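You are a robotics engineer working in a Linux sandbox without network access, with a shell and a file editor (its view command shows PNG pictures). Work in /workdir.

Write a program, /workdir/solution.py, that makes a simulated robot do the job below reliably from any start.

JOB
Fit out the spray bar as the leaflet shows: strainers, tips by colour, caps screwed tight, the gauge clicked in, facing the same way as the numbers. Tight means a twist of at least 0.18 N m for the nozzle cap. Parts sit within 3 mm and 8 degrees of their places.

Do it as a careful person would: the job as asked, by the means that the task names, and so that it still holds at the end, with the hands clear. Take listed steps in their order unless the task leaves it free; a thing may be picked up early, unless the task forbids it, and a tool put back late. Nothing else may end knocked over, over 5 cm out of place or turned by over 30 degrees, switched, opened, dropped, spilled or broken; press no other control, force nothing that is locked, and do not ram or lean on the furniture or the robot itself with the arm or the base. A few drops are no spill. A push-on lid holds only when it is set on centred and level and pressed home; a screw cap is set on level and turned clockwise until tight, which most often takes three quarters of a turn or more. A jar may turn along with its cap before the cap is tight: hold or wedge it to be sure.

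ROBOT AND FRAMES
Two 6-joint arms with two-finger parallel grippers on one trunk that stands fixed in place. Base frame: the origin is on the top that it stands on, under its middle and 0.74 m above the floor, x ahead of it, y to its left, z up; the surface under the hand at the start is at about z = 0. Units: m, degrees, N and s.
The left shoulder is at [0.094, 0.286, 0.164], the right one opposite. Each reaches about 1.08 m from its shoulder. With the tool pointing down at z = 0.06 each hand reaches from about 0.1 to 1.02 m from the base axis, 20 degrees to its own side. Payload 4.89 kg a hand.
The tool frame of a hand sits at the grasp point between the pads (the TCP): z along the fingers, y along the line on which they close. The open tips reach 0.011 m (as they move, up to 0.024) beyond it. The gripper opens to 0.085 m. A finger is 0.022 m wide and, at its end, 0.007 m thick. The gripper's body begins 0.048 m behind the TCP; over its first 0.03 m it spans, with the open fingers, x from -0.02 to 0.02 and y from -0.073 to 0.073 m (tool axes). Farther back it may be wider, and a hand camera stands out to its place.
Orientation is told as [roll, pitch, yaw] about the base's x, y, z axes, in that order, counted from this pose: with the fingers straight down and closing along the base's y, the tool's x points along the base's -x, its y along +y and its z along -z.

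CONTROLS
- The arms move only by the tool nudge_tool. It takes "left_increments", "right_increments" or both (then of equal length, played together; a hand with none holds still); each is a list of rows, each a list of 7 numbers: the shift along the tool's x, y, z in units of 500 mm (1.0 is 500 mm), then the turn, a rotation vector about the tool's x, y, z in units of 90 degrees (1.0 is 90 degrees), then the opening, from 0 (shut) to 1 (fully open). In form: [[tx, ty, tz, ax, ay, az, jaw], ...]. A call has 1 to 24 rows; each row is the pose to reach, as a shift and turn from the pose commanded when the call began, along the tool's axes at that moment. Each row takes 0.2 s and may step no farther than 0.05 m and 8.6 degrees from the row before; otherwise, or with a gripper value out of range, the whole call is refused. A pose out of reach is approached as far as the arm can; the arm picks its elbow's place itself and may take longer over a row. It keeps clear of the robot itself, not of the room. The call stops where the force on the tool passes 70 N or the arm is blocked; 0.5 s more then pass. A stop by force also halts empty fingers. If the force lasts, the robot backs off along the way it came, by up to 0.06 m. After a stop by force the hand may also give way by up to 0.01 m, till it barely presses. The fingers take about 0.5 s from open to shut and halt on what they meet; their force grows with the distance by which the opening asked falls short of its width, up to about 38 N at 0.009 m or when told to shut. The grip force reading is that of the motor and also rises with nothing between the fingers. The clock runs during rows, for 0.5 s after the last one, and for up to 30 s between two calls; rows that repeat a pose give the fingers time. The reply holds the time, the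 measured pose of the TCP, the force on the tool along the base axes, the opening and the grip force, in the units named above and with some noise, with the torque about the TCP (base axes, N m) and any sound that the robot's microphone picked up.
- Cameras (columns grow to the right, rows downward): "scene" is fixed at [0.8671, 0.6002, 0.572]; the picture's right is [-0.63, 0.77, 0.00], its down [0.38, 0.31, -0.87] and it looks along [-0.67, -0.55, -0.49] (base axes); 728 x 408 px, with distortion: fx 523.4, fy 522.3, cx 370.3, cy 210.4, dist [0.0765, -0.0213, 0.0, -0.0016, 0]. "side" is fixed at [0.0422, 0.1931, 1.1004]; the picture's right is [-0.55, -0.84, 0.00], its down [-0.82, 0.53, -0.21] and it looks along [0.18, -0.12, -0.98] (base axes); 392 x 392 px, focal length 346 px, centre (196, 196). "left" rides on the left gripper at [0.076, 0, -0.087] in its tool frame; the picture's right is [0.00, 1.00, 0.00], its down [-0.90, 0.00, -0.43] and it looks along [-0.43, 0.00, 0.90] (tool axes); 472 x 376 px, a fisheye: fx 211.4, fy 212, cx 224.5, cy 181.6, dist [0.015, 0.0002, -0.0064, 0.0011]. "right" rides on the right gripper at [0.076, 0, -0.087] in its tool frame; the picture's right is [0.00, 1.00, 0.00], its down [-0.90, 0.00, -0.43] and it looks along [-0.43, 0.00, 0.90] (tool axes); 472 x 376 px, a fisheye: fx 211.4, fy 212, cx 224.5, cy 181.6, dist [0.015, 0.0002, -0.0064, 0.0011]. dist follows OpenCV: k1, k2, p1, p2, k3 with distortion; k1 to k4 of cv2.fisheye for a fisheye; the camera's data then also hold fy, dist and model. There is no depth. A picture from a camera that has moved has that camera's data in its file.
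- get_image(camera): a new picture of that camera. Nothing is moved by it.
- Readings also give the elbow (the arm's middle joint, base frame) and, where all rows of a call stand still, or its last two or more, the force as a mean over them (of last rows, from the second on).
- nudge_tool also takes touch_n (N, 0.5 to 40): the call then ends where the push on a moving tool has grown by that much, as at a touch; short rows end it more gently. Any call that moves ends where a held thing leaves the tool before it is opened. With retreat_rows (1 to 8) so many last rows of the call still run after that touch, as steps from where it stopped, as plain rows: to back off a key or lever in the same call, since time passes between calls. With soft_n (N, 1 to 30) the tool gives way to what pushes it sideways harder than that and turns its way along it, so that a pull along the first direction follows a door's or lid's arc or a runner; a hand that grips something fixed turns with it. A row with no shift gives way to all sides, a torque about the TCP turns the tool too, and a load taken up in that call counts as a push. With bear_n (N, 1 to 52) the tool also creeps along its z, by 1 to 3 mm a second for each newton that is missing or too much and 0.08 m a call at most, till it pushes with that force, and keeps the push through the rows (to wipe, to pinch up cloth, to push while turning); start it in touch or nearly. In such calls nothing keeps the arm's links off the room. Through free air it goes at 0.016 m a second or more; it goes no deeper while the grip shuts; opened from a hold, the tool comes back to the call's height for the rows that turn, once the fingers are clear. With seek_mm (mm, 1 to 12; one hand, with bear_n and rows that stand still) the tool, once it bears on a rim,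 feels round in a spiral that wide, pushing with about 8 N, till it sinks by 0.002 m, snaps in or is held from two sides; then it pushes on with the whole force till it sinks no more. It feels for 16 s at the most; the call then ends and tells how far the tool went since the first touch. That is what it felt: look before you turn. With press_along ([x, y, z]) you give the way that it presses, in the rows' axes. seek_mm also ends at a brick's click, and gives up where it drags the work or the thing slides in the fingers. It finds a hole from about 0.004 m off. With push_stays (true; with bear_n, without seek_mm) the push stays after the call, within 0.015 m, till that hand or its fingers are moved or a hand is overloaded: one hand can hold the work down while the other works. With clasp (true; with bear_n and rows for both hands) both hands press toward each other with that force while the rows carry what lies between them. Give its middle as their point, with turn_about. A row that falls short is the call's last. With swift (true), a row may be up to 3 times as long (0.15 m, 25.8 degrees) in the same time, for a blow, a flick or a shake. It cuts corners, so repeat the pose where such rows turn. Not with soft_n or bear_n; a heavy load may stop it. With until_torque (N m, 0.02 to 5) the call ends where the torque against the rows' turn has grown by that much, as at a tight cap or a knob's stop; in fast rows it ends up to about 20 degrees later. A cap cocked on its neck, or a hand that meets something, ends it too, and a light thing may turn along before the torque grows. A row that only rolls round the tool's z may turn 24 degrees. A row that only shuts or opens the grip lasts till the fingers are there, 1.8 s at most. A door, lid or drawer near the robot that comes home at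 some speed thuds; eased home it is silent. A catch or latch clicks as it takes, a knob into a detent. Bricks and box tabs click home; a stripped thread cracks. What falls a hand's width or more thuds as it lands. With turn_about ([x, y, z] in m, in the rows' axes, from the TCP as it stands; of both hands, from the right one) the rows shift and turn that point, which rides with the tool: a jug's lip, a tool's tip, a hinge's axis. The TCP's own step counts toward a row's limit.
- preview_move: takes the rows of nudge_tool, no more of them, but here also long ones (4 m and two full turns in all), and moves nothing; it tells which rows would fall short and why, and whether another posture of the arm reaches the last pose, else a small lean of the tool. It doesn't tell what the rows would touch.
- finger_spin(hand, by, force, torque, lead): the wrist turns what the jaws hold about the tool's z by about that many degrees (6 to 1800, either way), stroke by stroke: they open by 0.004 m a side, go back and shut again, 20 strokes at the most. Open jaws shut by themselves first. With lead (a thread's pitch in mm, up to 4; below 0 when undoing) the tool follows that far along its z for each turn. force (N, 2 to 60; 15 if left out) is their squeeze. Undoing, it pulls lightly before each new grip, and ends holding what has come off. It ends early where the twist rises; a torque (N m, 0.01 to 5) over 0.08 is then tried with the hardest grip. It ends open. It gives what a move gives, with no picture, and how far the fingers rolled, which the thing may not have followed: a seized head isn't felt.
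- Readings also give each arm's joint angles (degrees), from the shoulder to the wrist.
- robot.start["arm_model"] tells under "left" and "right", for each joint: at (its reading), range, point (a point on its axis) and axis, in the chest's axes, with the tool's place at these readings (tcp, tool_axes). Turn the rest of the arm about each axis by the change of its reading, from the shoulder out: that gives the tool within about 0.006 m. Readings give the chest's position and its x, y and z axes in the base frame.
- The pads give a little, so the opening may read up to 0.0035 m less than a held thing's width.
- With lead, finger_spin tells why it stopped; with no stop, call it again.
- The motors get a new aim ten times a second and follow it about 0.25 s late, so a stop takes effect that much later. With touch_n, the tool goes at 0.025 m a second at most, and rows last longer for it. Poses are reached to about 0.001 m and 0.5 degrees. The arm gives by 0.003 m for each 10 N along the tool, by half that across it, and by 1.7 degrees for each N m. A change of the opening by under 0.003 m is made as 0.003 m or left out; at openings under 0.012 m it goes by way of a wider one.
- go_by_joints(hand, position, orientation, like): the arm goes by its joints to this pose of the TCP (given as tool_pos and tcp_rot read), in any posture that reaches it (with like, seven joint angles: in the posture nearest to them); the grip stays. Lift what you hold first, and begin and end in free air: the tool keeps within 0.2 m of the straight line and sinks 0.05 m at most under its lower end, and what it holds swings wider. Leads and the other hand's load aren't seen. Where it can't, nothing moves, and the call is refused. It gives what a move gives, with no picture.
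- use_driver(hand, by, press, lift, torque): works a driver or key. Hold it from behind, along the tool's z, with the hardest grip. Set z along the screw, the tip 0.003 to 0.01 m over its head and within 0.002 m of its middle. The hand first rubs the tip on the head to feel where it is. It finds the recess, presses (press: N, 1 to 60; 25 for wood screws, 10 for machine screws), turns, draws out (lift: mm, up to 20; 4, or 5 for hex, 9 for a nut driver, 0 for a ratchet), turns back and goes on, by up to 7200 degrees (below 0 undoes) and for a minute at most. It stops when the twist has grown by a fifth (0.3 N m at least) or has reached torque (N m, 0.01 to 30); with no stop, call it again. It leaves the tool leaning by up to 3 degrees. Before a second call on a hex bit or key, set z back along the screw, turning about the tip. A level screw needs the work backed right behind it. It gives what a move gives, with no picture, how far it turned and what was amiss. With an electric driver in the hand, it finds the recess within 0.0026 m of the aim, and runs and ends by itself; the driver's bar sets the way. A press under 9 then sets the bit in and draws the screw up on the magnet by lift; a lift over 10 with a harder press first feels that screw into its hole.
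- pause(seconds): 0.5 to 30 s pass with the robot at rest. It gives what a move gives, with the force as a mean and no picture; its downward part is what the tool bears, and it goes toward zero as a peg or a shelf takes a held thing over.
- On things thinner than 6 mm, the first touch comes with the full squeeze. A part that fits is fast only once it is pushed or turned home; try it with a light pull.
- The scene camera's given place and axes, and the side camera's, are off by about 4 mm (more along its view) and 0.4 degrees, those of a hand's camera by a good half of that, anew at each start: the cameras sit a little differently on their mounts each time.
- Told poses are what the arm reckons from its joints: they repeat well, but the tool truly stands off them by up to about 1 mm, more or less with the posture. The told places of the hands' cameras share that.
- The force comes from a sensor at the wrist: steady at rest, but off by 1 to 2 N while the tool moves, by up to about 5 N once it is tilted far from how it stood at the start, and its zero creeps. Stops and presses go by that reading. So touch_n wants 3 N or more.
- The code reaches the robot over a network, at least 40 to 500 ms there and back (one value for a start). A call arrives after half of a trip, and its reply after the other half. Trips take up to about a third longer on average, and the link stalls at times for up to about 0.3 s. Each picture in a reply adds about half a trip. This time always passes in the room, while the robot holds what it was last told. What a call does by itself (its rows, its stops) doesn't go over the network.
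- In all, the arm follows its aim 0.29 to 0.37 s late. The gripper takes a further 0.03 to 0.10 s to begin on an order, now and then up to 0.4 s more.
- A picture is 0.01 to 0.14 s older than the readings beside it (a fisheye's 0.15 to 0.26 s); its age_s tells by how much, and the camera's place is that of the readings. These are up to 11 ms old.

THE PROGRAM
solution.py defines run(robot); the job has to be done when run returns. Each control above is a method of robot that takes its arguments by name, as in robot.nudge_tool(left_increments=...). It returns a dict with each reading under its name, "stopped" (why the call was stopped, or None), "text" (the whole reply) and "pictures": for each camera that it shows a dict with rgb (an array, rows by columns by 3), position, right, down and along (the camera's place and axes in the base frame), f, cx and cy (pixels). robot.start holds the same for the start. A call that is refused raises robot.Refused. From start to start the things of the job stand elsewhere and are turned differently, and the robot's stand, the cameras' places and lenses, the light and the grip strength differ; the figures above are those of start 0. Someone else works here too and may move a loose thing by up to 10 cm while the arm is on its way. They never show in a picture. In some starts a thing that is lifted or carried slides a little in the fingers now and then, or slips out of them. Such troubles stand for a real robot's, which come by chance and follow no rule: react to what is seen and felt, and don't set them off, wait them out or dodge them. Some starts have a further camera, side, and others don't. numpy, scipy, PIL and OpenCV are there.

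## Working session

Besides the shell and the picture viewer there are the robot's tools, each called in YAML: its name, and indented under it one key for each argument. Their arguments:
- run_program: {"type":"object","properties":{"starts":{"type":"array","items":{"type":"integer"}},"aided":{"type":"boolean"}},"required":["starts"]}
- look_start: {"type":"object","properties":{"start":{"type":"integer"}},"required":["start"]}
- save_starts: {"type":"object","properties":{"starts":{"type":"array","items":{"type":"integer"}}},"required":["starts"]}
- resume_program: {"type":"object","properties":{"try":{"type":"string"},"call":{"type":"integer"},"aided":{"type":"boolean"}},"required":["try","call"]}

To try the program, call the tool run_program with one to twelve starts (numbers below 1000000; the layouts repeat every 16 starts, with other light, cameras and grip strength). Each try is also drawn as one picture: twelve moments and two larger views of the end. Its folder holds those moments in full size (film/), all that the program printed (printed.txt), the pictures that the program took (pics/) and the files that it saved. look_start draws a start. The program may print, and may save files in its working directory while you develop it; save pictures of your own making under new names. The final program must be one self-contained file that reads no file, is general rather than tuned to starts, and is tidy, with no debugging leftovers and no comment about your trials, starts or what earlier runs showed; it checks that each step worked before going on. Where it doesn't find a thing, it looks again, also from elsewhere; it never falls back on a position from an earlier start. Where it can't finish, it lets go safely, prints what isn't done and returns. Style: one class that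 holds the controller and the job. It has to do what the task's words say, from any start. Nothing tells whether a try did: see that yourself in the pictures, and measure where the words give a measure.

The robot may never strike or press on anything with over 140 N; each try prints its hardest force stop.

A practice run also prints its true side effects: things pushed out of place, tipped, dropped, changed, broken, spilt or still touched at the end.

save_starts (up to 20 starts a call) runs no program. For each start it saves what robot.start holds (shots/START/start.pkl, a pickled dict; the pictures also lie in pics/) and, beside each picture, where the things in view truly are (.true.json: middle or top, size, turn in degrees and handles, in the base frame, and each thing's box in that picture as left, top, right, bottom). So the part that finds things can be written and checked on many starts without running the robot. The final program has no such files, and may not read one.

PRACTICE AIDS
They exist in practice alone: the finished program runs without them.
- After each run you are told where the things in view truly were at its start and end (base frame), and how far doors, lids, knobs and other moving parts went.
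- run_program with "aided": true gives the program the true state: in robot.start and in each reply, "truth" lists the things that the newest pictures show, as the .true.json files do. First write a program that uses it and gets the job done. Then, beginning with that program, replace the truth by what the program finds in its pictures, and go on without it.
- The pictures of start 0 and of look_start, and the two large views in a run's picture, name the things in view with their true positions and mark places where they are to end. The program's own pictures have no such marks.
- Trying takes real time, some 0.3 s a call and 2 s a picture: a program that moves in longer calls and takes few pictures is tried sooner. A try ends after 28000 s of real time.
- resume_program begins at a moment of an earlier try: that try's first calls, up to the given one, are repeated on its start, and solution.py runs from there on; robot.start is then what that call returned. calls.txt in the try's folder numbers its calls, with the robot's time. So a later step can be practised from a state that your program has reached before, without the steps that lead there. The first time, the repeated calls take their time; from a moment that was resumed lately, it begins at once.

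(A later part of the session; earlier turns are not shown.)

run_program:
  starts: [50,52,55,59,63,54,48,49,51,62,53,56]
  aided: true

```text
start 50: the program ran to its end; ended at 1168 s after 364 calls; force stops 0; side effects: none; picture: runs/015_start50/film.png
truly, at the start (base frame, m): nozzle strainer middle [0.097, 0.239, 0.017], turned -56.0 degrees; spray tip middle [0.381, 0.15, 0.012], turned -75.0 degrees; nozzle strainer middle [0.123, 0.199, 0.017], turned -56.0 degrees; spray tip middle [0.227, 0.328, 0.012], turned -75.0 degrees; nozzle strainer middle [0.15, 0.159, 0.017], turned -56.0 degrees; spray tip middle [0.275, 0.095, 0.012], turned -76.0 degrees; nozzle strainer middle [0.2, 0.066, 0.008], turned -168.0 degrees; spray tip middle [0.356, 0.266, 0.012], turned 128.0 degrees; nozzle cap middle [0.363, -0.261, 0.01], turned -19.0 degrees; nozzle cap middle [0.171, -0.37, 0.018], turned 167.0 degrees; nozzle cap middle [0.239, -0.348, 0.018], turned -72.0 degrees; nozzle cap middle [0.478, -0.417, 0.01], turned 72.0 degrees; pressure gauge middle [0.434, -0.273, 0.011], turned 16.0 degrees; leaflet middle [0.596, -0.154, 0.133], turned -91.0 degrees; blue gauge block middle [0.375, -0.37, 0.011], turned -90.0 degrees; black tip block middle [0.295, 0.245, 0.006], turned -90.0 degrees
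truly, at the end (base frame, m): nozzle strainer middle [0.25, -0.095, 0.066], turned 179.0 degrees; spray tip middle [0.25, 0.035, 0.084], turned -133.0 degrees; nozzle strainer middle [0.25, -0.03, 0.066], turned 45.0 degrees; spray tip middle [0.25, -0.03, 0.084], turned 15.0 degrees; nozzle strainer middle [0.25, 0.035, 0.066], turned -101.0 degrees; spray tip middle [0.25, -0.095, 0.084], turned -76.0 degrees; nozzle strainer middle [0.25, -0.16, 0.066], turned 120.0 degrees; spray tip middle [0.25, -0.16, 0.084], turned 158.0 degrees; nozzle cap middle [0.25, -0.16, 0.074], turned -24.0 degrees; nozzle cap middle [0.25, 0.035, 0.074], turned 132.0 degrees; nozzle cap middle [0.25, -0.03, 0.074], turned -34.0 degrees; nozzle cap middle [0.25, -0.095, 0.074], turned -81.0 degrees; pressure gauge middle [0.25, -0.222, 0.095], turned -90.0 degrees; blue gauge block middle [0.375, -0.37, 0.011], turned -90.0 degrees; white kitting board middle [0.206, -0.377, 0.006], turned -94.0 degrees; black tip block middle [0.295, 0.245, 0.006], turned -90.0 degrees
left 0 setbacks 0

start 52: the program ran to its end; ended at 1070 s after 347 calls; force stops 0; side effects: none; picture: runs/015_start52/film.png
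truly, at the start (base frame, m): nozzle strainer middle [0.189, 0.394, 0.017], turned -68.0 degrees; spray tip middle [0.343, 0.198, 0.018], turned -51.0 degrees; nozzle strainer middle [0.207, 0.349, 0.017], turned -68.0 degrees; spray tip middle [0.324, 0.436, 0.012], turned 93.0 degrees; nozzle strainer middle [0.175, 0.293, 0.008], turned 143.0 degrees; spray tip middle [0.386, 0.076, 0.012], turned 179.0 degrees; nozzle strainer middle [0.18, 0.187, 0.012], turned -159.0 degrees; spray tip middle [0.508, 0.259, 0.012], turned 99.0 degrees; nozzle cap middle [0.233, -0.094, 0.01], turned 150.0 degrees; nozzle cap middle [0.283, -0.345, 0.018], turned 16.0 degrees; nozzle cap middle [0.247, -0.206, 0.01], turned -91.0 degrees; nozzle cap middle [0.344, -0.368, 0.018], turned 26.0 degrees; pressure gauge middle [0.474, -0.406, 0.011], turned 117.0 degrees; leaflet middle [0.593, -0.108, 0.133], turned -89.0 degrees; black tip block middle [0.339, 0.27, 0.006], turned -87.0 degrees; blue gauge block middle [0.425, -0.32, 0.011], turned -90.0 degrees
truly, at the end (base frame, m): nozzle strainer middle [0.3, -0.045, 0.066], turned -175.0 degrees; spray tip middle [0.3, 0.084, 0.084], turned 113.0 degrees; nozzle strainer middle [0.3, 0.085, 0.066], turned -52.0 degrees; spray tip middle [0.299, 0.02, 0.084], turned 1.0 degrees; spray tip middle [0.299, -0.045, 0.084], turned -14.0 degrees; nozzle strainer middle [0.3, 0.02, 0.066], turned -161.0 degrees; spray tip middle [0.3, -0.11, 0.084], turned 113.0 degrees; nozzle cap middle [0.3, -0.045, 0.074], turned -36.0 degrees; nozzle cap middle [0.3, 0.085, 0.074], turned 151.0 degrees; nozzle cap middle [0.3, 0.02, 0.074], turned -160.0 degrees; nozzle cap middle [0.3, -0.11, 0.074], turned 60.0 degrees; pressure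 gauge middle [0.301, -0.172, 0.1], turned -91.0 degrees; blue gauge block middle [0.425, -0.32, 0.011], turned -90.0 degrees; white kitting board middle [0.297, -0.345, 0.006], turned -102.0 degrees; black tip block middle [0.339, 0.27, 0.006], turned -87.0 degrees; white strainer block middle [0.217, 0.327, 0.007], turned -68.0 degrees
left 0 setbacks 0

start 55: the program ran to its end; ended at 1275 s after 393 calls; force stops 0; side effects: none; picture: runs/015_start55/film.png
truly, at the start (base frame, m): nozzle strainer middle [0.182, 0.319, 0.012], turned -113.0 degrees; spray tip middle [0.168, 0.044, 0.012], turned 176.0 degrees; nozzle strainer middle [0.14, 0.109, 0.012], turned 156.0 degrees; spray tip middle [0.243, 0.331, 0.012], turned 119.0 degrees; nozzle strainer middle [0.154, 0.198, 0.012], turned -85.0 degrees; spray tip middle [0.32, 0.106, 0.009], turned -91.0 degrees; nozzle strainer middle [0.129, 0.021, 0.012], turned -5.0 degrees; spray tip middle [0.417, 0.207, 0.009], turned 88.0 degrees; nozzle cap middle [0.075, -0.263, 0.01], turned -57.0 degrees; nozzle cap middle [0.273, -0.439, 0.018], turned -75.0 degrees; nozzle cap middle [0.336, -0.413, 0.018], turned -65.0 degrees; nozzle cap middle [0.362, -0.548, 0.01], turned 155.0 degrees; pressure gauge middle [0.539, -0.324, 0.011], turned -90.0 degrees; leaflet middle [0.582, -0.063, 0.133], turned -83.0 degrees; black tip block middle [0.359, 0.201, 0.006], turned -84.0 degrees; blue gauge block middle [0.425, -0.42, 0.011], turned -90.0 degrees
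truly, at the end (base frame, m): nozzle strainer middle [0.3, -0.145, 0.066], turned -66.0 degrees; spray tip middle [0.301, -0.015, 0.084], turned -110.0 degrees; nozzle strainer middle [0.3, -0.21, 0.066], turned -163.0 degrees; spray tip middle [0.3, -0.08, 0.084], turned 109.0 degrees; nozzle strainer middle [0.3, -0.015, 0.066], turned -51.0 degrees; spray tip middle [0.3, -0.144, 0.084], turned 9.0 degrees; nozzle strainer middle [0.3, -0.08, 0.066], turned -51.0 degrees; spray tip middle [0.301, -0.21, 0.084], turned -56.0 degrees; nozzle cap middle [0.3, -0.015, 0.074], turned 11.0 degrees; nozzle cap middle [0.3, -0.08, 0.074], turned 45.0 degrees; nozzle cap middle [0.3, -0.145, 0.074], turned -23.0 degrees; nozzle cap middle [0.3, -0.21, 0.074], turned -164.0 degrees; pressure gauge middle [0.301, -0.272, 0.099], turned -91.0 degrees; blue gauge block middle [0.425, -0.42, 0.011], turned -90.0 degrees; white kitting board middle [0.301, -0.406, 0.006], turned -86.0 degrees
left 0 setbacks 1

start 59: the program ran to its end; ended at 1207 s after 391 calls; force stops 0; side effects: none; picture: runs/015_start59/film.png
truly, at the start (base frame, m): nozzle strainer middle [0.405, 0.411, 0.012], turned -143.0 degrees; spray tip middle [0.41, 0.232, 0.009], turned 91.0 degrees; nozzle strainer middle [0.167, 0.153, 0.017], turned -97.0 degrees; spray tip middle [0.442, 0.333, 0.012], turned 145.0 degrees; nozzle strainer middle [0.215, 0.111, 0.008], turned 100.0 degrees; spray tip middle [0.371, 0.111, 0.012], turned 136.0 degrees; nozzle strainer middle [0.252, 0.17, 0.012], turned -61.0 degrees; spray tip middle [0.492, 0.267, 0.012], turned -34.0 degrees; nozzle cap middle [0.22, -0.332, 0.018], turned 8.0 degrees; nozzle cap middle [0.332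, -0.501, 0.01], turned -129.0 degrees; nozzle cap middle [0.403, -0.268, 0.01], turned 50.0 degrees; nozzle cap middle [0.269, -0.384, 0.018], turned -71.0 degrees; pressure gauge middle [0.548, -0.31, 0.011], turned -39.0 degrees; leaflet middle [0.532, -0.006, 0.133], turned -88.0 degrees; blue gauge block middle [0.425, -0.37, 0.011], turned -90.0 degrees; black tip block middle [0.36, 0.267, 0.006], turned -93.0 degrees
truly, at the end (base frame, m): spray tip middle [0.3, -0.16, 0.084], turned 32.0 degrees; nozzle strainer middle [0.3, -0.03, 0.066], turned 0.0 degrees; spray tip middle [0.3, -0.03, 0.084], turned 25.0 degrees; nozzle strainer middle [0.3, -0.16, 0.066], turned -18.0 degrees; spray tip middle [0.3, -0.095, 0.084], turned 1.0 degrees; nozzle strainer middle [0.3, -0.095, 0.066], turned 164.0 degrees; spray tip middle [0.3, 0.034, 0.084], turned -19.0 degrees; nozzle cap middle [0.3, -0.03, 0.074], turned -66.0 degrees; nozzle cap middle [0.3, -0.095, 0.074], turned -143.0 degrees; nozzle cap middle [0.3, -0.16, 0.074], turned 79.0 degrees; nozzle cap middle [0.3, 0.035, 0.074], turned 143.0 degrees; pressure gauge middle [0.3, -0.222, 0.095], turned -91.0 degrees; blue gauge block middle [0.425, -0.37, 0.011], turned -90.0 degrees; white kitting board middle [0.246, -0.346, 0.006], turned -104.0 degrees; black tip block middle [0.36, 0.267, 0.006], turned -93.0 degrees
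left 0 setbacks 1

start 63: the program ran to its end; ended at 1051 s after 319 calls; force stops 0; side effects: none; picture: runs/015_start63/film.png
truly, at the start (base frame, m): nozzle strainer middle [0.201, 0.405, 0.012], turned 150.0 degrees; spray tip middle [0.394, 0.265, 0.012], turned 176.0 degrees; nozzle strainer middle [0.167, 0.308, 0.012], turned -73.0 degrees; spray tip middle [0.421, 0.386, 0.012], turned -103.0 degrees; nozzle strainer middle [0.184, 0.259, 0.012], turned 64.0 degrees; spray tip middle [0.333, 0.121, 0.012], turned -28.0 degrees; nozzle strainer middle [0.195, 0.079, 0.012], turned 39.0 degrees; spray tip middle [0.403, 0.335, 0.012], turned -110.0 degrees; nozzle cap middle [0.14, -0.199, 0.01], turned -153.0 degrees; nozzle cap middle [0.049, -0.189, 0.01], turned -11.0 degrees; nozzle cap middle [0.374, -0.093, 0.01], turned 50.0 degrees; nozzle cap middle [0.326, -0.351, 0.018], turned -57.0 degrees; pressure gauge middle [0.438, -0.276, 0.011], turned 32.0 degrees; leaflet middle [0.569, 0.044, 0.133], turned -106.0 degrees; black tip block middle [0.345, 0.295, 0.006], turned -90.0 degrees; blue gauge block middle [0.449, -0.353, 0.011], turned -81.0 degrees
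truly, at the end (base frame, m): nozzle strainer middle [0.3, 0.085, 0.066], turned 14.0 degrees; spray tip middle [0.3, -0.11, 0.084], turned -79.0 degrees; nozzle strainer middle [0.3, -0.11, 0.066], turned -87.0 degrees; spray tip middle [0.3, 0.02, 0.084], turned -28.0 degrees; nozzle strainer middle [0.3, -0.045, 0.066], turned 165.0 degrees; spray tip middle [0.3, -0.045, 0.084], turned 76.0 degrees; nozzle strainer middle [0.3, 0.02, 0.066], turned 131.0 degrees; spray tip middle [0.301, 0.085, 0.084], turned -95.0 degrees; nozzle cap middle [0.3, 0.085, 0.074], turned -50.0 degrees; nozzle cap middle [0.3, 0.02, 0.074], turned -3.0 degrees; nozzle cap middle [0.3, -0.11, 0.074], turned -2.0 degrees; nozzle cap middle [0.3, -0.045, 0.074], turned -79.0 degrees; pressure gauge middle [0.3, -0.172, 0.095], turned -89.0 degrees; blue gauge block middle [0.449, -0.353, 0.011], turned -81.0 degrees; black tip block middle [0.345, 0.295, 0.006], turned -90.0 degrees; white kitting board middle [0.295, -0.32, 0.006], turned -90.0 degrees
left 0 setbacks 0

start 54: the program ran to its end; ended at 1148 s after 337 calls; force stops 0; side effects: none; picture: runs/015_start54/film.png
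truly, at the start (base frame, m): nozzle strainer middle [0.211, 0.419, 0.012], turned -94.0 degrees; spray tip middle [0.345, 0.271, 0.018], turned -90.0 degrees; nozzle strainer middle [0.154, 0.332, 0.012], turned -170.0 degrees; spray tip middle [0.497, 0.351, 0.012], turned -175.0 degrees; nozzle strainer middle [0.255, 0.271, 0.017], turned -90.0 degrees; spray tip middle [0.345, 0.223, 0.018], turned -90.0 degrees; nozzle strainer middle [0.032, 0.135, 0.012], turned -19.0 degrees; spray tip middle [0.399, 0.296, 0.012], turned -25.0 degrees; nozzle cap middle [0.129, -0.23, 0.018], turned -27.0 degrees; nozzle cap middle [0.183, -0.382, 0.01], turned -63.0 degrees; nozzle cap middle [0.242, -0.217, 0.018], turned 121.0 degrees; nozzle cap middle [0.362, -0.407, 0.01], turned 86.0 degrees; pressure gauge middle [0.335, -0.318, 0.011], turned 144.0 degrees; leaflet middle [0.569, -0.082, 0.133], turned -90.0 degrees; blue gauge block middle [0.395, -0.252, 0.011], turned -70.0 degrees; black tip block middle [0.345, 0.295, 0.006], turned -90.0 degrees
truly, at the end (base frame, m): spray tip middle [0.301, 0.085, 0.084], turned -87.0 degrees; spray tip middle [0.3, 0.019, 0.084], turned 4.0 degrees; spray tip middle [0.301, -0.045, 0.084], turned 150.0 degrees; nozzle strainer middle [0.3, -0.11, 0.066], turned -108.0 degrees; spray tip middle [0.3, -0.11, 0.084], turned 155.0 degrees; nozzle cap middle [0.3, 0.02, 0.074], turned -30.0 degrees; nozzle cap middle [0.3, -0.045, 0.074], turned -112.0 degrees; nozzle cap middle [0.3, 0.085, 0.074], turned -109.0 degrees; nozzle cap middle [0.3, -0.11, 0.074], turned 152.0 degrees; pressure gauge middle [0.3, -0.173, 0.095], turned -92.0 degrees; black tip block middle [0.345, 0.295, 0.006], turned -90.0 degrees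; blue gauge block middle [0.395, -0.252, 0.011], turned -70.0 degrees; white strainer block middle [0.255, 0.295, 0.007], turned -90.0 degrees
left 0 setbacks 1

start 48: the program ran to its end; ended at 971 s after 296 calls; force stops 0; side effects: none; picture: runs/015_start48/film.png
truly, at the start (base frame, m): nozzle strainer middle [0.185, 0.381, 0.012], turned -31.0 degrees; spray tip middle [0.345, 0.271, 0.018], turned -90.0 degrees; nozzle strainer middle [0.396, 0.356, 0.012], turned 11.0 degrees; spray tip middle [0.321, 0.422, 0.009], turned 70.0 degrees; nozzle strainer middle [0.156, 0.131, 0.012], turned 176.0 degrees; spray tip middle [0.42, 0.239, 0.012], turned 71.0 degrees; nozzle strainer middle [0.182, 0.234, 0.012], turned 30.0 degrees; spray tip middle [0.495, 0.237, 0.012], turned 176.0 degrees; nozzle cap middle [0.182, -0.168, 0.01], turned 21.0 degrees; nozzle cap middle [0.199, -0.384, 0.018], turned -96.0 degrees; nozzle cap middle [0.277, -0.344, 0.018], turned -85.0 degrees; nozzle cap middle [0.259, -0.403, 0.018], turned -74.0 degrees; pressure gauge middle [0.449, -0.082, 0.011], turned 140.0 degrees; leaflet middle [0.641, 0.008, 0.133], turned -89.0 degrees; black tip block middle [0.345, 0.295, 0.006], turned -90.0 degrees; white strainer block middle [0.255, 0.295, 0.007], turned -90.0 degrees
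truly, at the end (base frame, m): nozzle strainer middle [0.3, -0.045, 0.066], turned 42.0 degrees; spray tip middle [0.345, 0.271, 0.018], turned -90.0 degrees; nozzle strainer middle [0.3, 0.085, 0.066], turned 42.0 degrees; spray tip middle [0.321, 0.422, 0.009], turned 70.0 degrees; nozzle strainer middle [0.536, 0.094, 0.012], turned 3.0 degrees; spray tip middle [0.42, 0.239, 0.012], turned 71.0 degrees; nozzle strainer middle [0.3, 0.02, 0.066], turned -1.0 degrees; spray tip middle [0.495, 0.237, 0.012], turned 176.0 degrees; nozzle cap middle [0.182, -0.168, 0.01], turned 21.0 degrees; nozzle cap middle [0.199, -0.384, 0.018], turned -96.0 degrees; nozzle cap middle [0.277, -0.344, 0.018], turned -85.0 degrees; nozzle cap middle [0.259, -0.403, 0.018], turned -74.0 degrees; pressure gauge middle [0.449, -0.082, 0.011], turned 140.0 degrees; blue gauge block middle [0.425, -0.32, 0.011], turned -90.0 degrees; white kitting board middle [0.238, -0.364, 0.006], turned -107.0 degrees
Stopped: strainer 4 could not be fitted. Not done: strainer 4, red tip 1, yellow tip 2, green tip 3, red tip 4, cap 1, cap 2, cap 3, cap 4, gauge.
left 10 setbacks 16

start 49: the program ran to its end; ended at 1153 s after 329 calls; force stops 1, the hardest at 73 N; side effects: none; picture: runs/015_start49/film.png
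truly, at the start (base frame, m): nozzle strainer middle [0.27, 0.512, 0.012], turned 139.0 degrees; spray tip middle [0.422, 0.351, 0.012], turned -45.0 degrees; nozzle strainer middle [0.106, 0.229, 0.012], turned -84.0 degrees; spray tip middle [0.349, 0.537, 0.012], turned 14.0 degrees; nozzle strainer middle [0.255, 0.321, 0.017], turned -90.0 degrees; spray tip middle [0.345, 0.273, 0.018], turned -90.0 degrees; nozzle strainer middle [0.191, 0.201, 0.012], turned -171.0 degrees; spray tip middle [0.398, 0.276, 0.012], turned 114.0 degrees; nozzle cap middle [0.216, -0.163, 0.018], turned 6.0 degrees; nozzle cap middle [0.191, -0.369, 0.01], turned -118.0 degrees; nozzle cap middle [0.282, -0.177, 0.018], turned -95.0 degrees; nozzle cap middle [0.259, -0.372, 0.01], turned 94.0 degrees; pressure gauge middle [0.488, -0.341, 0.011], turned 169.0 degrees; leaflet middle [0.539, 0.056, 0.133], turned -89.0 degrees; black tip block middle [0.345, 0.345, 0.006], turned -90.0 degrees; white strainer block middle [0.255, 0.345, 0.007], turned -90.0 degrees
truly, at the end (base frame, m): spray tip middle [0.301, 0.135, 0.084], turned -106.0 degrees; nozzle strainer middle [0.3, -0.06, 0.066], turned 49.0 degrees; spray tip middle [0.3, 0.07, 0.084], turned -179.0 degrees; nozzle strainer middle [0.3, 0.135, 0.066], turned -75.0 degrees; spray tip middle [0.3, 0.005, 0.084], turned -133.0 degrees; nozzle strainer middle [0.3, 0.005, 0.066], turned 87.0 degrees; spray tip middle [0.3, -0.06, 0.084], turned 25.0 degrees; nozzle cap middle [0.3, -0.06, 0.074], turned 79.0 degrees; nozzle cap middle [0.3, 0.07, 0.074], turned 145.0 degrees; nozzle cap middle [0.3, 0.135, 0.074], turned -42.0 degrees; nozzle cap middle [0.3, 0.005, 0.074], turned 72.0 degrees; pressure gauge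 middle [0.3, -0.121, 0.095], turned -92.0 degrees; black tip block middle [0.345, 0.345, 0.006], turned -90.0 degrees; leaflet middle [0.521, 0.208, 0.133], turned -88.0 degrees; blue gauge block middle [0.425, -0.27, 0.011], turned -90.0 degrees; white strainer block middle [0.255, 0.345, 0.007], turned -90.0 degrees
left 0 setbacks 1

start 51: the program ran to its end; ended at 1096 s after 321 calls; force stops 0; side effects: none; picture: runs/015_start51/film.png
truly, at the start (base frame, m): nozzle strainer middle [0.181, 0.359, 0.012], turned -4.0 degrees; spray tip middle [0.439, 0.236, 0.018], turned -91.0 degrees; nozzle strainer middle [0.276, 0.296, 0.017], turned -94.0 degrees; spray tip middle [0.475, 0.333, 0.011], turned 67.0 degrees; nozzle strainer middle [0.272, 0.248, 0.017], turned -94.0 degrees; spray tip middle [0.357, 0.178, 0.012], turned 11.0 degrees; nozzle strainer middle [0.113, 0.147, 0.012], turned 3.0 degrees; spray tip middle [0.356, 0.247, 0.012], turned 23.0 degrees; nozzle cap middle [0.262, -0.199, 0.01], turned 21.0 degrees; nozzle cap middle [0.05, -0.26, 0.01], turned 106.0 degrees; nozzle cap middle [0.326, -0.345, 0.018], turned 85.0 degrees; nozzle cap middle [0.189, -0.461, 0.01], turned 129.0 degrees; pressure gauge middle [0.433, -0.374, 0.035], turned 92.0 degrees; leaflet middle [0.596, -0.027, 0.133], turned -86.0 degrees; blue gauge block middle [0.425, -0.32, 0.011], turned -90.0 degrees; black tip block middle [0.439, 0.26, 0.006], turned -91.0 degrees
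truly, at the end (base frame, m): nozzle strainer middle [0.3, -0.11, 0.066], turned 61.0 degrees; spray tip middle [0.3, 0.084, 0.084], turned 13.0 degrees; spray tip middle [0.3, 0.02, 0.084], turned 146.0 degrees; spray tip middle [0.3, -0.046, 0.084], turned 85.0 degrees; nozzle strainer middle [0.3, -0.045, 0.066], turned -62.0 degrees; spray tip middle [0.3, -0.11, 0.084], turned 83.0 degrees; nozzle cap middle [0.3, -0.11, 0.074], turned -11.0 degrees; nozzle cap middle [0.3, 0.085, 0.074], turned 11.0 degrees; nozzle cap middle [0.3, -0.045, 0.074], turned 46.0 degrees; nozzle cap middle [0.3, 0.02, 0.074], turned 29.0 degrees; pressure gauge middle [0.3, -0.172, 0.095], turned -90.0 degrees; blue gauge block middle [0.425, -0.32, 0.011], turned -90.0 degrees; white kitting board middle [0.295, -0.32, 0.006], turned -90.0 degrees; black tip block middle [0.439, 0.26, 0.006], turned -91.0 degrees; white strainer block middle [0.274, 0.272, 0.007], turned -94.0 degrees
left 0 setbacks 0

start 62: the program ran to its end; ended at 1059 s after 328 calls; force stops 0; side effects: none; picture: runs/015_start62/film.png
truly, at the start (base frame, m): nozzle strainer middle [0.332, 0.404, 0.012], turned 102.0 degrees; spray tip middle [0.305, 0.288, 0.012], turned -80.0 degrees; nozzle strainer middle [0.194, 0.349, 0.012], turned -114.0 degrees; spray tip middle [0.338, 0.348, 0.011], turned 87.0 degrees; nozzle strainer middle [0.067, 0.168, 0.012], turned -44.0 degrees; spray tip middle [0.219, 0.067, 0.012], turned -40.0 degrees; nozzle strainer middle [0.196, 0.221, 0.012], turned -71.0 degrees; spray tip middle [0.38, 0.282, 0.018], turned -84.0 degrees; nozzle cap middle [0.159, -0.207, 0.018], turned 31.0 degrees; nozzle cap middle [0.156, -0.276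, 0.018], turned -90.0 degrees; nozzle cap middle [0.229, -0.227, 0.018], turned -79.0 degrees; nozzle cap middle [0.31, -0.44, 0.01], turned 40.0 degrees; pressure gauge middle [0.526, -0.264, 0.011], turned -36.0 degrees; leaflet middle [0.589, 0.055, 0.133], turned -105.0 degrees; black tip block middle [0.383, 0.259, 0.006], turned -84.0 degrees; blue gauge block middle [0.425, -0.32, 0.011], turned -90.0 degrees
truly, at the end (base frame, m): nozzle strainer middle [0.3, 0.085, 0.066], turned -31.0 degrees; spray tip middle [0.299, -0.11, 0.084], turned -37.0 degrees; nozzle strainer middle [0.3, -0.045, 0.066], turned 147.0 degrees; spray tip middle [0.3, 0.02, 0.084], turned -177.0 degrees; spray tip middle [0.3, -0.045, 0.084], turned 74.0 degrees; nozzle strainer middle [0.3, 0.02, 0.066], turned -57.0 degrees; spray tip middle [0.301, 0.085, 0.084], turned -24.0 degrees; nozzle cap middle [0.3, -0.045, 0.074], turned 39.0 degrees; nozzle cap middle [0.3, 0.02, 0.074], turned -177.0 degrees; nozzle cap middle [0.3, 0.085, 0.074], turned 41.0 degrees; nozzle cap middle [0.3, -0.11, 0.074], turned 141.0 degrees; pressure gauge middle [0.526, -0.264, 0.011], turned -36.0 degrees; blue gauge block middle [0.425, -0.32, 0.011], turned -90.0 degrees; white kitting board middle [0.193, -0.251, 0.006], turned -101.0 degrees; leaflet middle [0.593, 0.051, 0.133], turned -104.0 degrees
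Stopped: gauge could not be fitted. Not done: gauge.
left 1 setbacks 15

start 53: the program ran to its end; ended at 1283 s after 409 calls; force stops 0; side effects: none; picture: runs/015_start53/film.png
truly, at the start (base frame, m): nozzle strainer middle [0.301, 0.429, 0.012], turned -154.0 degrees; spray tip middle [0.278, 0.175, 0.012], turned -33.0 degrees; nozzle strainer middle [0.276, 0.225, 0.012], turned 97.0 degrees; spray tip middle [0.532, 0.358, 0.012], turned -78.0 degrees; nozzle strainer middle [0.16, 0.247, 0.017], turned -68.0 degrees; spray tip middle [0.424, 0.225, 0.012], turned 74.0 degrees; nozzle strainer middle [0.177, 0.202, 0.017], turned -68.0 degrees; spray tip middle [0.542, 0.271, 0.012], turned -39.0 degrees; nozzle cap middle [0.201, -0.289, 0.018], turned -117.0 degrees; nozzle cap middle [0.181, -0.364, 0.018], turned 69.0 degrees; nozzle cap middle [0.288, -0.265, 0.01], turned 21.0 degrees; nozzle cap middle [0.414, -0.431, 0.01], turned -103.0 degrees; pressure gauge middle [0.557, -0.336, 0.011], turned 125.0 degrees; leaflet middle [0.583, 0.014, 0.133], turned -83.0 degrees; blue gauge block middle [0.425, -0.32, 0.011], turned -90.0 degrees; black tip block middle [0.345, 0.295, 0.006], turned -90.0 degrees
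truly, at the end (base frame, m): nozzle strainer middle [0.3, 0.02, 0.066], turned -120.0 degrees; spray tip middle [0.3, 0.085, 0.084], turned -49.0 degrees; nozzle strainer middle [0.3, -0.044, 0.066], turned -65.0 degrees; spray tip middle [0.3, 0.02, 0.084], turned -154.0 degrees; nozzle strainer middle [0.3, -0.11, 0.066], turned 170.0 degrees; spray tip middle [0.3, -0.044, 0.084], turned -137.0 degrees; nozzle strainer middle [0.3, 0.085, 0.066], turned -149.0 degrees; spray tip middle [0.3, -0.11, 0.084], turned -144.0 degrees; nozzle cap middle [0.3, -0.11, 0.074], turned 159.0 degrees; nozzle cap middle [0.3, 0.085, 0.074], turned -43.0 degrees; nozzle cap middle [0.3, -0.045, 0.074], turned 102.0 degrees; nozzle cap middle [0.3, 0.02, 0.074], turned 25.0 degrees; pressure gauge middle [0.3, -0.175, 0.102], turned -90.0 degrees; blue gauge block middle [0.425, -0.32, 0.011], turned -90.0 degrees; black tip block middle [0.345, 0.295, 0.006], turned -90.0 degrees; white kitting board middle [0.215, -0.331, 0.006], turned -117.0 degrees
left 0 setbacks 5

start 56: the program ran to its end; ended at 998 s after 319 calls; force stops 0; side effects: none; picture: runs/015_start56/film.png
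truly, at the start (base frame, m): nozzle strainer middle [0.23, 0.435, 0.012], turned 106.0 degrees; spray tip middle [0.424, 0.256, 0.012], turned 7.0 degrees; nozzle strainer middle [0.195, 0.229, 0.012], turned -72.0 degrees; spray tip middle [0.522, 0.31, 0.012], turned -25.0 degrees; nozzle strainer middle [0.255, 0.271, 0.017], turned -90.0 degrees; spray tip middle [0.409, 0.084, 0.012], turned -44.0 degrees; nozzle strainer middle [0.118, 0.073, 0.012], turned 54.0 degrees; spray tip middle [0.414, 0.332, 0.012], turned -66.0 degrees; nozzle cap middle [0.098, -0.23, 0.01], turned -54.0 degrees; nozzle cap middle [0.317, -0.46, 0.01], turned -135.0 degrees; nozzle cap middle [0.305, -0.274, 0.018], turned -41.0 degrees; nozzle cap middle [0.326, -0.351, 0.018], turned -57.0 degrees; pressure gauge middle [0.409, -0.181, 0.011], turned 99.0 degrees; leaflet middle [0.578, 0.011, 0.133], turned -87.0 degrees; blue gauge block middle [0.425, -0.32, 0.011], turned -90.0 degrees; black tip block middle [0.345, 0.295, 0.006], turned -90.0 degrees
truly, at the end (base frame, m): nozzle strainer middle [0.3, -0.11, 0.066], turned 77.0 degrees; spray tip middle [0.3, -0.111, 0.084], turned 66.0 degrees; nozzle strainer middle [0.3, 0.02, 0.066], turned -55.0 degrees; spray tip middle [0.3, 0.021, 0.084], turned -70.0 degrees; nozzle strainer middle [0.3, 0.085, 0.066], turned -75.0 degrees; spray tip middle [0.299, -0.045, 0.084], turned 1.0 degrees; nozzle strainer middle [0.3, -0.045, 0.066], turned 30.0 degrees; spray tip middle [0.3, 0.084, 0.084], turned -22.0 degrees; nozzle cap middle [0.3, 0.02, 0.074], turned -4.0 degrees; nozzle cap middle [0.3, -0.11, 0.074], turned -119.0 degrees; nozzle cap middle [0.3, 0.085, 0.074], turned -109.0 degrees; nozzle cap middle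 [0.3, -0.045, 0.074], turned -2.0 degrees; pressure gauge middle [0.3, -0.172, 0.095], turned -91.0 degrees; blue gauge block middle [0.425, -0.32, 0.011], turned -90.0 degrees; white kitting board middle [0.295, -0.32, 0.006], turned -90.0 degrees; leaflet middle [0.635, -0.002, 0.133], turned -75.0 degrees
left 0 setbacks 0
```

```bash
cd /workdir; for s in 50 52 55 59 63 54 48 49 51 62 53 56; do echo "--- $s"; grep -E "SETBACK|leant|Traceback" runs/015_start$s/log.txt | cut -c1-200; done
```

```text
--- 50
--- 52
--- 55
  366 c155 !! SETBACK the green tip slipped out of the fingers.
--- 59
  445 c198 !! SETBACK stopped in row 3 (right hand): the held thing left the tool; the commanded pose is now the measured one.
--- 63
--- 54
  650 c230 !! SETBACK the fingers met something on their way to the cap.
--- 48
  214 c81 !! SETBACK the strainer isn't seated.
  324 c120 !! SETBACK the strainer isn't where it was seen.
  394 c137 !! SETBACK the strainer isn't where it was seen.
  460 c153 !! SETBACK the strainer isn't where it was seen.
  561 c182 !! SETBACK the strainer isn't where it was seen.
  659 c210 !! SETBACK the strainer isn't where it was seen.
  764 c240 !! SETBACK the strainer isn't where it was seen.
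  863 c268 !! SETBACK the strainer isn't where it was seen.
  955 c294 !! SETBACK the strainer isn't where it was seen.
  967 c295 !! SETBACK the left hand finds no clear way.
  970 c296 !! SETBACK a pose is out of reach.
  970 c296 !! SETBACK a pose is out of reach.
  970 c296 !! SETBACK a pose is out of reach.
  970 c296 !! SETBACK a pose is out of reach.
  970 c296 !! SETBACK a pose is out of reach.
  970 c296 !! SETBACK Stopped: strainer 4 could not be fitted. Not done: strainer 4, red tip 1, yellow tip 2, green tip 3, red tip 4, cap 1, cap 2, cap 3, cap 4, gauge.
--- 49
  372 c149 !! SETBACK stopped in row 20 (right hand): the force on the tool passed its limit at 73 N (the readings are from after the stop); the commanded pose is now the measured one.
--- 51
--- 62
 1042 c326 !! SETBACK the gauge isn't where it was seen.
 1054 c327 !! SETBACK the left hand finds no clear way.
 1059 c328 !! SETBACK the left hand finds no clear way.
 1059 c328 !! SETBACK the left hand finds no clear way.
 1059 c328 !! SETBACK the left hand finds no clear way.
 1059 c328 !! SETBACK the left hand finds no clear way.
 1059 c328 !! SETBACK the left hand finds no clear way.
 1059 c328 !! SETBACK the left hand finds no clear way.
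 1059 c328 !! SETBACK the left hand finds no clear way.
 1059 c328 !! SETBACK the left hand finds no clear way.
 1059 c328 !! SETBACK the left hand finds no clear way.
 1059 c328 !! SETBACK the left hand finds no clear way.
 1059 c328 !! SETBACK the left hand finds no clear way.
 1059 c328 !! SETBACK the left hand finds no clear way.
 1059 c328 !! SETBACK Stopped: gauge could not be fitted. Not done: gauge.
--- 53
  117 c42 !! SETBACK the fingers missed the strainer.
  494 c216 !! SETBACK the right hand finds no clear way.
  539 c234 !! SETBACK the cap isn't seen clearly.
  980 c326 !! SETBACK the right hand finds no clear way.
 1026 c344 !! SETBACK the cap isn't seen clearly.
--- 56
  997 c319     >  left hand out of reach, approached as far as the arm can: row 2 (row 2: joint 3 at its end (1 is at the shoulder); short by 0.012 m and 0.0 degrees)|the left forearm leant on somethi
```

```bash
cd /workdir && for s in 52 55 50 56; do echo "--- $s"; awk '/== gauge/{f=1} f' runs/015_start$s/log.txt | cut -c1-330; done
```

```text
--- 52
  998 c323 == gauge 5 try 0 real 1536
  998 c323   plan right c6.9(1.8 3.5 1.6) lean-40 w40 tilt 50>57 
 1008 c328   inspect p81-82 [[-8, 20, -87], [-7, -120, -56]] base 39
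 1008 c328   locate gauge (475.6 -406.2 10.9) t90 h26 m0.97 TRUE-est (-1.6 0.2 0.1) t90 y117
 1008 c328   dial [ 0.  0. -1.] True
 1008 c328   plan right c7.0(1.8 3.5 1.6) lean-40 w40 tilt 50>57 
 1018 c331   closed op 38.9 off (0.6 -0.4 -0.4)
 1032 c337   inspect p83-84 [[-20, 66, -55], [-31, -16, -69]] base 24
 1032 c337   held d (0.1 -0.0 0.1) turn [-0.1  0.1  0.1] m0.94 tilt 0.2 TRUE-old(tool) (0.2 0.5 4.3) t1 y-91
 1032 c337   upright socket (302.1 -170.3 74.0) m0.95 d (1.8 1.5 -0.5) 
 1035 c340     > stopped in row 12 (right hand): TOUCH on  F [0.6, -0.8, 0.5] op 0.0389
 1038 c340   lowered short 13.2 F [0.6, -0.8, 0.5]
 1038 c341     >  the right tool went since the first touch: [-0.0001, -0.0003, -0.0057] F [6.4, -2.9, 8.7] op 0.0389
 1056 c341   felt went (0.0 -0.1 -7.5)
 1056 c342     > stopped in row 7 (right hand): TOUCH on   F [4.0, -0.8, 1.3] op 0.0389
 1058 c342   fast True
 1070 c347 END real 1629 left 0
--- 55
 1169 c354 == gauge 5 try 0 real 1672
 1169 c354   plan right c11.7(3.9 0.2 2.3) lean-80 w40 tilt 10>10 STAGE (180.0 -10.0 11.0) t90
 1179 c359   inspect p89-90 [[-13, -80, -60], [-13, 80, -60]] base 49
 1179 c359   locate gauge (539.2 -323.5 10.9) t90 h179 m0.98 TRUE-est (-0.2 -0.5 0.1) t90 y-90
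 1179 c359   dial [-0.  0. -1.] True
 1179 c359   plan right c12.7(4.9 0.2 2.3) lean-80 w40 tilt 10>10 STAGE (180.0 -10.0 11.0) t90
 1191 c362   closed op 38.4 off (0.1 0.7 0.3)
 1208 c368     > stopped in row 7 (right hand): TOUCH on   F [0.3, 0.6, 0.4] op 0.0384
 1210 c368   lowered short 5.7 F [0.3, 0.6, 0.4]
 1214 c370 == gauge 5 try 1 real 1724
 1214 c370   plan right c5.0(1.9 2.6 0.5) lean-50 w40 tilt 40>56 
 1222 c374   inspect p91-92 [[8, 59, -78], [37, -120, -107]] base 43
 1222 c374   locate gauge (180.0 -9.1 10.9) t90 h89 m0.92 TRUE-est (-1.0 0.1 0.1) t90 y180
 1222 c374   dial [ 0.  0. -1.] True
 1222 c374   plan right c5.0(1.9 2.6 0.5) lean-50 w40 tilt 40>56 
 1235 c377   closed op 40.0 off (-0.3 -0.5 -0.0)
 1247 c383   inspect p93-94 [[-62, -5, -89], [-38, 77, -70]] base 24
 1247 c383   held d (-0.5 -1.8 -0.8) turn [ 4.8  0.7 -5.7] m0.95 tilt 7.5 TRUE-old(tool) (-0.0 -2.1 -0.2) t9 y-90
 1247 c383   upright socket (300.8 -271.4 74.1) m0.95 d (1.0 1.7 -0.4) 
 1252 c386     > stopped in row 13 (right hand): TOUCH on  F [0.8, 1.9, 0.9] op 0.0397
 1255 c386   lowered short 12.4 F [0.8, 1.9, 0.9]
 1255 c387     > stopped in row 2 (right hand): it sank and bears again, or is held from two sides;  the right tool went since the first touch: [0.0013, -0.0001, -0.0072] F [1.5, 1.6, 3.0] op 0.0397
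 1259 c387   felt went (1.8 0.0 -8.7)
 1259 c388     > stopped in row 6 (right hand): TOUCH on   F [2.3, 2.2, 0.7] op 0.0397
 1261 c388   fast True
 1274 c393 END real 1793 left 0
--- 50
 1085 c333 == gauge 5 try 0 real 1629
 1085 c333   plan right c4.8(1.9 1.6 1.3) lean-50 w40 tilt 40>50 
 1093 c337   inspect p83-84 [[-21, 100, -58], [-61, -80, -103]] base 51
 1093 c337   locate gauge (436.5 -275.1 10.9) t90 h-74 m0.77 TRUE-est (-2.5 2.1 0.1) t90 y16
 1093 c337   locate gauge (436.8 -275.2 11.0) t90 h-74 m0.77 TRUE-est (-2.8 2.2 0.0) t90 y16
 1093 c337   dial [ 0. -0. -1.] True
 1093 c337   plan right c7.5(2.0 0.3 0.2) lean-90 w40 tilt 0>0 STAGE (375.0 -110.0 11.0) t90
 1110 c342   inspect p85-86 [[-14, 80, -86], [-15, -100, -59]] base 52
 1110 c342   locate gauge (434.8 -272.9 11.0) t90 h-76 m0.97 TRUE-est (-0.8 -0.1 0.0) t90 y16
 1110 c342   dial [ 0. -0. -1.] True
 1110 c342   plan right c6.3(3.4 1.6 1.3) lean-50 w40 tilt 40>50 
 1123 c347   inspect p87-88 [[-21, 101, -58], [-61, -80, -104]] base 51
 1123 c347   locate gauge (436.5 -274.9 10.9) t90 h-74 m0.76 TRUE-est (-2.5 1.9 0.1) t90 y16
 1123 c347   locate gauge (436.5 -275.1 11.0) t90 h-74 m0.76 TRUE-est (-2.5 2.1 0.0) t90 y16
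 1123 c347   dial [ 0. -0. -1.] True
 1123 c347   plan right c7.7(4.0 1.6 2.1) lean-50 w40 tilt 40>50 
 1137 c350   closed op 40.0 off (0.5 -0.4 -0.1)
 1147 c356   inspect p89-90 [[-8, -59, -57], [-7, 60, -56]] base 33
 1147 c356   held d (0.0 0.0 0.0) turn [0. 0. 0.] m0.00 tilt 0.1 TRUE-old(tool) (-2.5 -0.3 1.9) t0 y-90
 1147 c356   upright socket (249.9 -222.4 74.6) m0.92 d (0.1 0.5 0.1) 
 1151 c359     > stopped in row 13 (right hand): TOUCH on  F [0.6, -0.5, 0.4] op 0.04
 1155 c359   lowered short 12.9 F [0.6, -0.5, 0.4]
 1155 c360     > stopped in row 2 (right hand): it sank and bears again, or is held from two sides;  the right tool went since the first touch: [0.001, 0.0005, -0.0114]|heard: snap F [-0.8, -0.3, 2.0] op 0.04
 1159 c360   felt went (0.8 -0.3 -11.4)
 1159 c360   fast True
 1168 c364 END real 1730 left 0
--- 56
  941 c297 == gauge 5 try 0 real 1394
  941 c297   plan left c5.6(1.7 3.6 0.4) lean-60 w40 tilt 30>61 
  952 c302   inspect p77-78 [[-11, 120, -59], [21, -61, -58]] base 54
  952 c302   locate gauge (408.7 -181.9 10.9) t90 h9 m0.97 TRUE-est (0.3 0.9 0.1) t90 y99
  952 c302   dial [ 0.  0. -1.] True
  952 c302   plan left c6.2(1.2 4.0 1.1) lean-60 w40 tilt 30>61 
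  965 c305   closed op 38.3 off (0.4 0.0 -0.1)
  977 c311   inspect p79-80 [[-45, 31, -68], [-73, -58, -83]] base 27
  977 c311   held d (0.0 0.0 0.0) turn [-0.  0.  0.] m0.97 tilt 0.1 TRUE-old(tool) (-0.9 -0.3 -0.0) t0 y-90
  977 c311   upright socket (301.3 -172.1 73.9) m0.95 d (4.4 1.2 -0.6) 
  981 c314     > stopped in row 15 (left hand): TOUCH on   F [-1.4, -0.7, 0.5] op 0.0383
  985 c314   lowered short 9.6 F [-1.4, -0.7, 0.5]
  985 c315     > stopped in row 2 (left hand): it sank and bears again, or is held from two sides;  the left tool went since the first touch: [-0.0005, 0.0008, -0.0139]|heard: snap F [0.0, -0.8, 2.3] op 0.0383
  991 c315   felt went (-0.5 0.5 -14.1)
  991 c315   fast True
  997 c319     >  left hand out of reach, approached as far as the arm can: row 2 (row 2: joint 3 at its end (1 is at the shoulder); short by 0.012 m and 0.0 degrees)|the left forearm leant on something, up to 5 N F [-0.7, -1.4, 0.9] op 0.0487
  998 c319 END real 1481 left 0
```

```bash
cd /workdir && grep -n "" runs/015_start49/log.txt | sed -n '1,4p' | cut -c1-400; grep -B14 -A12 "SETBACK" runs/015_start49/log.txt | cut -c1-260; ls runs/015_start49 | grep -v pk; sed -n 140,152p runs/015_start49/calls.txt | cut -c1-300
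```

```text
1:   24 c12 stock p4 eyes ['(-0.3 0.7 3.0)', '(-0.6 0.9 -0.6)'] socket (298.9 -122.7 74.5) gau[487, -341]0.95 cap[281, -176]0.96 cap[189, -369]0.96 cap[257, -372]0.95 cap[215, -163]0.95 gre[344, 273]0.86 yel[348, 537]0.82 red[422, 351]0.89 red[397, 276]0.88 str[254, 321]0.89 str[270, 511]0.85 str[191, 201]0.83 str[106, 229]0.82
2:   24 c12 == strainer 1 try 0 real 122
3:   24 c12   plan left c1.7(1.1 0.6 0.0) lean30 w21 tilt 30>30 
4:   54 c16   inspect p5-6 [[-11, -100, -59], [-10, 79, -58]] base 52
  329 c133   inspect p37-38 [[-13, -41, -60], [-14, 40, -60]] base 25
  329 c133   held d (-0.0 -0.0 -0.0) turn [ 0. -0.  0.] m0.99 tilt 0.1 TRUE-old(tool) (0.0 -0.1 -0.3) t0 y178
  329 c133   upright mounted strainer (300.0 70.2 65.1) m0.95 d (-0.6 0.1 -0.7) TRUE-est (-0.0 -0.2 0.9) t0 y25
  334 c136     > stopped in row 16 (left hand): TOUCH on   F [0.2, -0.3, 0.0] op 0.0128
  338 c136   lowered short 0.6 F [0.2, -0.3, 0.0]
  348 c142   inspect p39-40 [[-14, 80, -59], [-12, -100, -60]] base 53
  348 c142   upright mounted tip (299.5 69.7 83.7) m0.90 d (-0.5 -0.4 -0.1) TRUE-est (0.5 0.3 0.3) t0 y-179
  348 c142 == green tip 3 try 0 real 571
  348 c142   plan left c1.1(0.8 0.1 0.3) lean10 w13 tilt 10>10 
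  360 c147   inspect p41-42 [[-13, -80, -59], [-13, 100, -59]] base 53
  360 c147   locate green tip (346.2 272.1 11.6) t41 h-117 m0.87 TRUE-est (-1.2 0.9 6.4) t0 y-90
  360 c147   locate green tip (346.2 272.1 11.6) t41 h-117 m0.87 TRUE-est (-1.2 0.9 6.4) t0 y-90
  360 c147   plan right c12.7(7.9 1.0 1.8) lean40 w13 tilt 1>40 
  367 c149     > stopped in row 20 (right hand): the force on the tool passed its limit at 73 N (the readings are from after the stop);  stops so far: 1, the hardest at 73 N F [0.6, -1.4, 1.6] op 0.028
  372 c149 !! SETBACK stopped in row 20 (right hand): the force on the tool passed its limit at 73 N (the readings are from after the stop); the commanded pose is now the measured one.
  372 c149 == green tip 3 try 1 real 602
  372 c149   plan left c11.6(9.5 0.3 1.8) lean-20 w13 tilt 21>20 
  372 c150     >  stops so far: 1, the hardest at 73 N F [0.8, 0.0, -0.1] op 0.0227
  378 c151     >  stops so far: 1, the hardest at 73 N F [0.2, 0.5, -1.6] op 0.0227
  383 c153     >  stops so far: 1, the hardest at 73 N F [-0.2, 0.8, -1.8] op 0.0227
  386 c154   inspect p43-44 [[-11, -100, -59], [-12, 80, -59]] base 52
  386 c154   locate green tip (345.4 272.9 18.1) t0 h0 m0.96 TRUE-est (-0.4 0.1 -0.1) t0 y-90
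  386 c154   plan left c2.1(2.1 0.0 0.0) lean0 w13 tilt 0>0 
  386 c155     >  stops so far: 1, the hardest at 73 N F [0.2, -0.3, -0.7] op 0.0227
  392 c156     >  stops so far: 1, the hardest at 73 N F [-0.4, 0.5, 0.2] op 0.0227
  396 c157     >  stops so far: 1, the hardest at 73 N F [-0.3, 0.3, 0.2] op 0.0131
  398 c157   closed op 13.1 off (0.1 -0.1 0.6)
calls.txt
film
film.png
log.txt
pics
printed.txt
solution.py
140 344.7 s get_image
141 347.8 s nudge_tool
142 348.2 s get_image
143 353.9 s nudge_tool
144 356.0 s nudge_tool
145 356.4 s get_image
146 359.5 s nudge_tool
147 359.9 s get_image
148 367.1 s nudge_tool
149 372.0 s nudge_tool
150 377.9 s nudge_tool
151 382.8 s nudge_tool
152 383.3 s get_image
```

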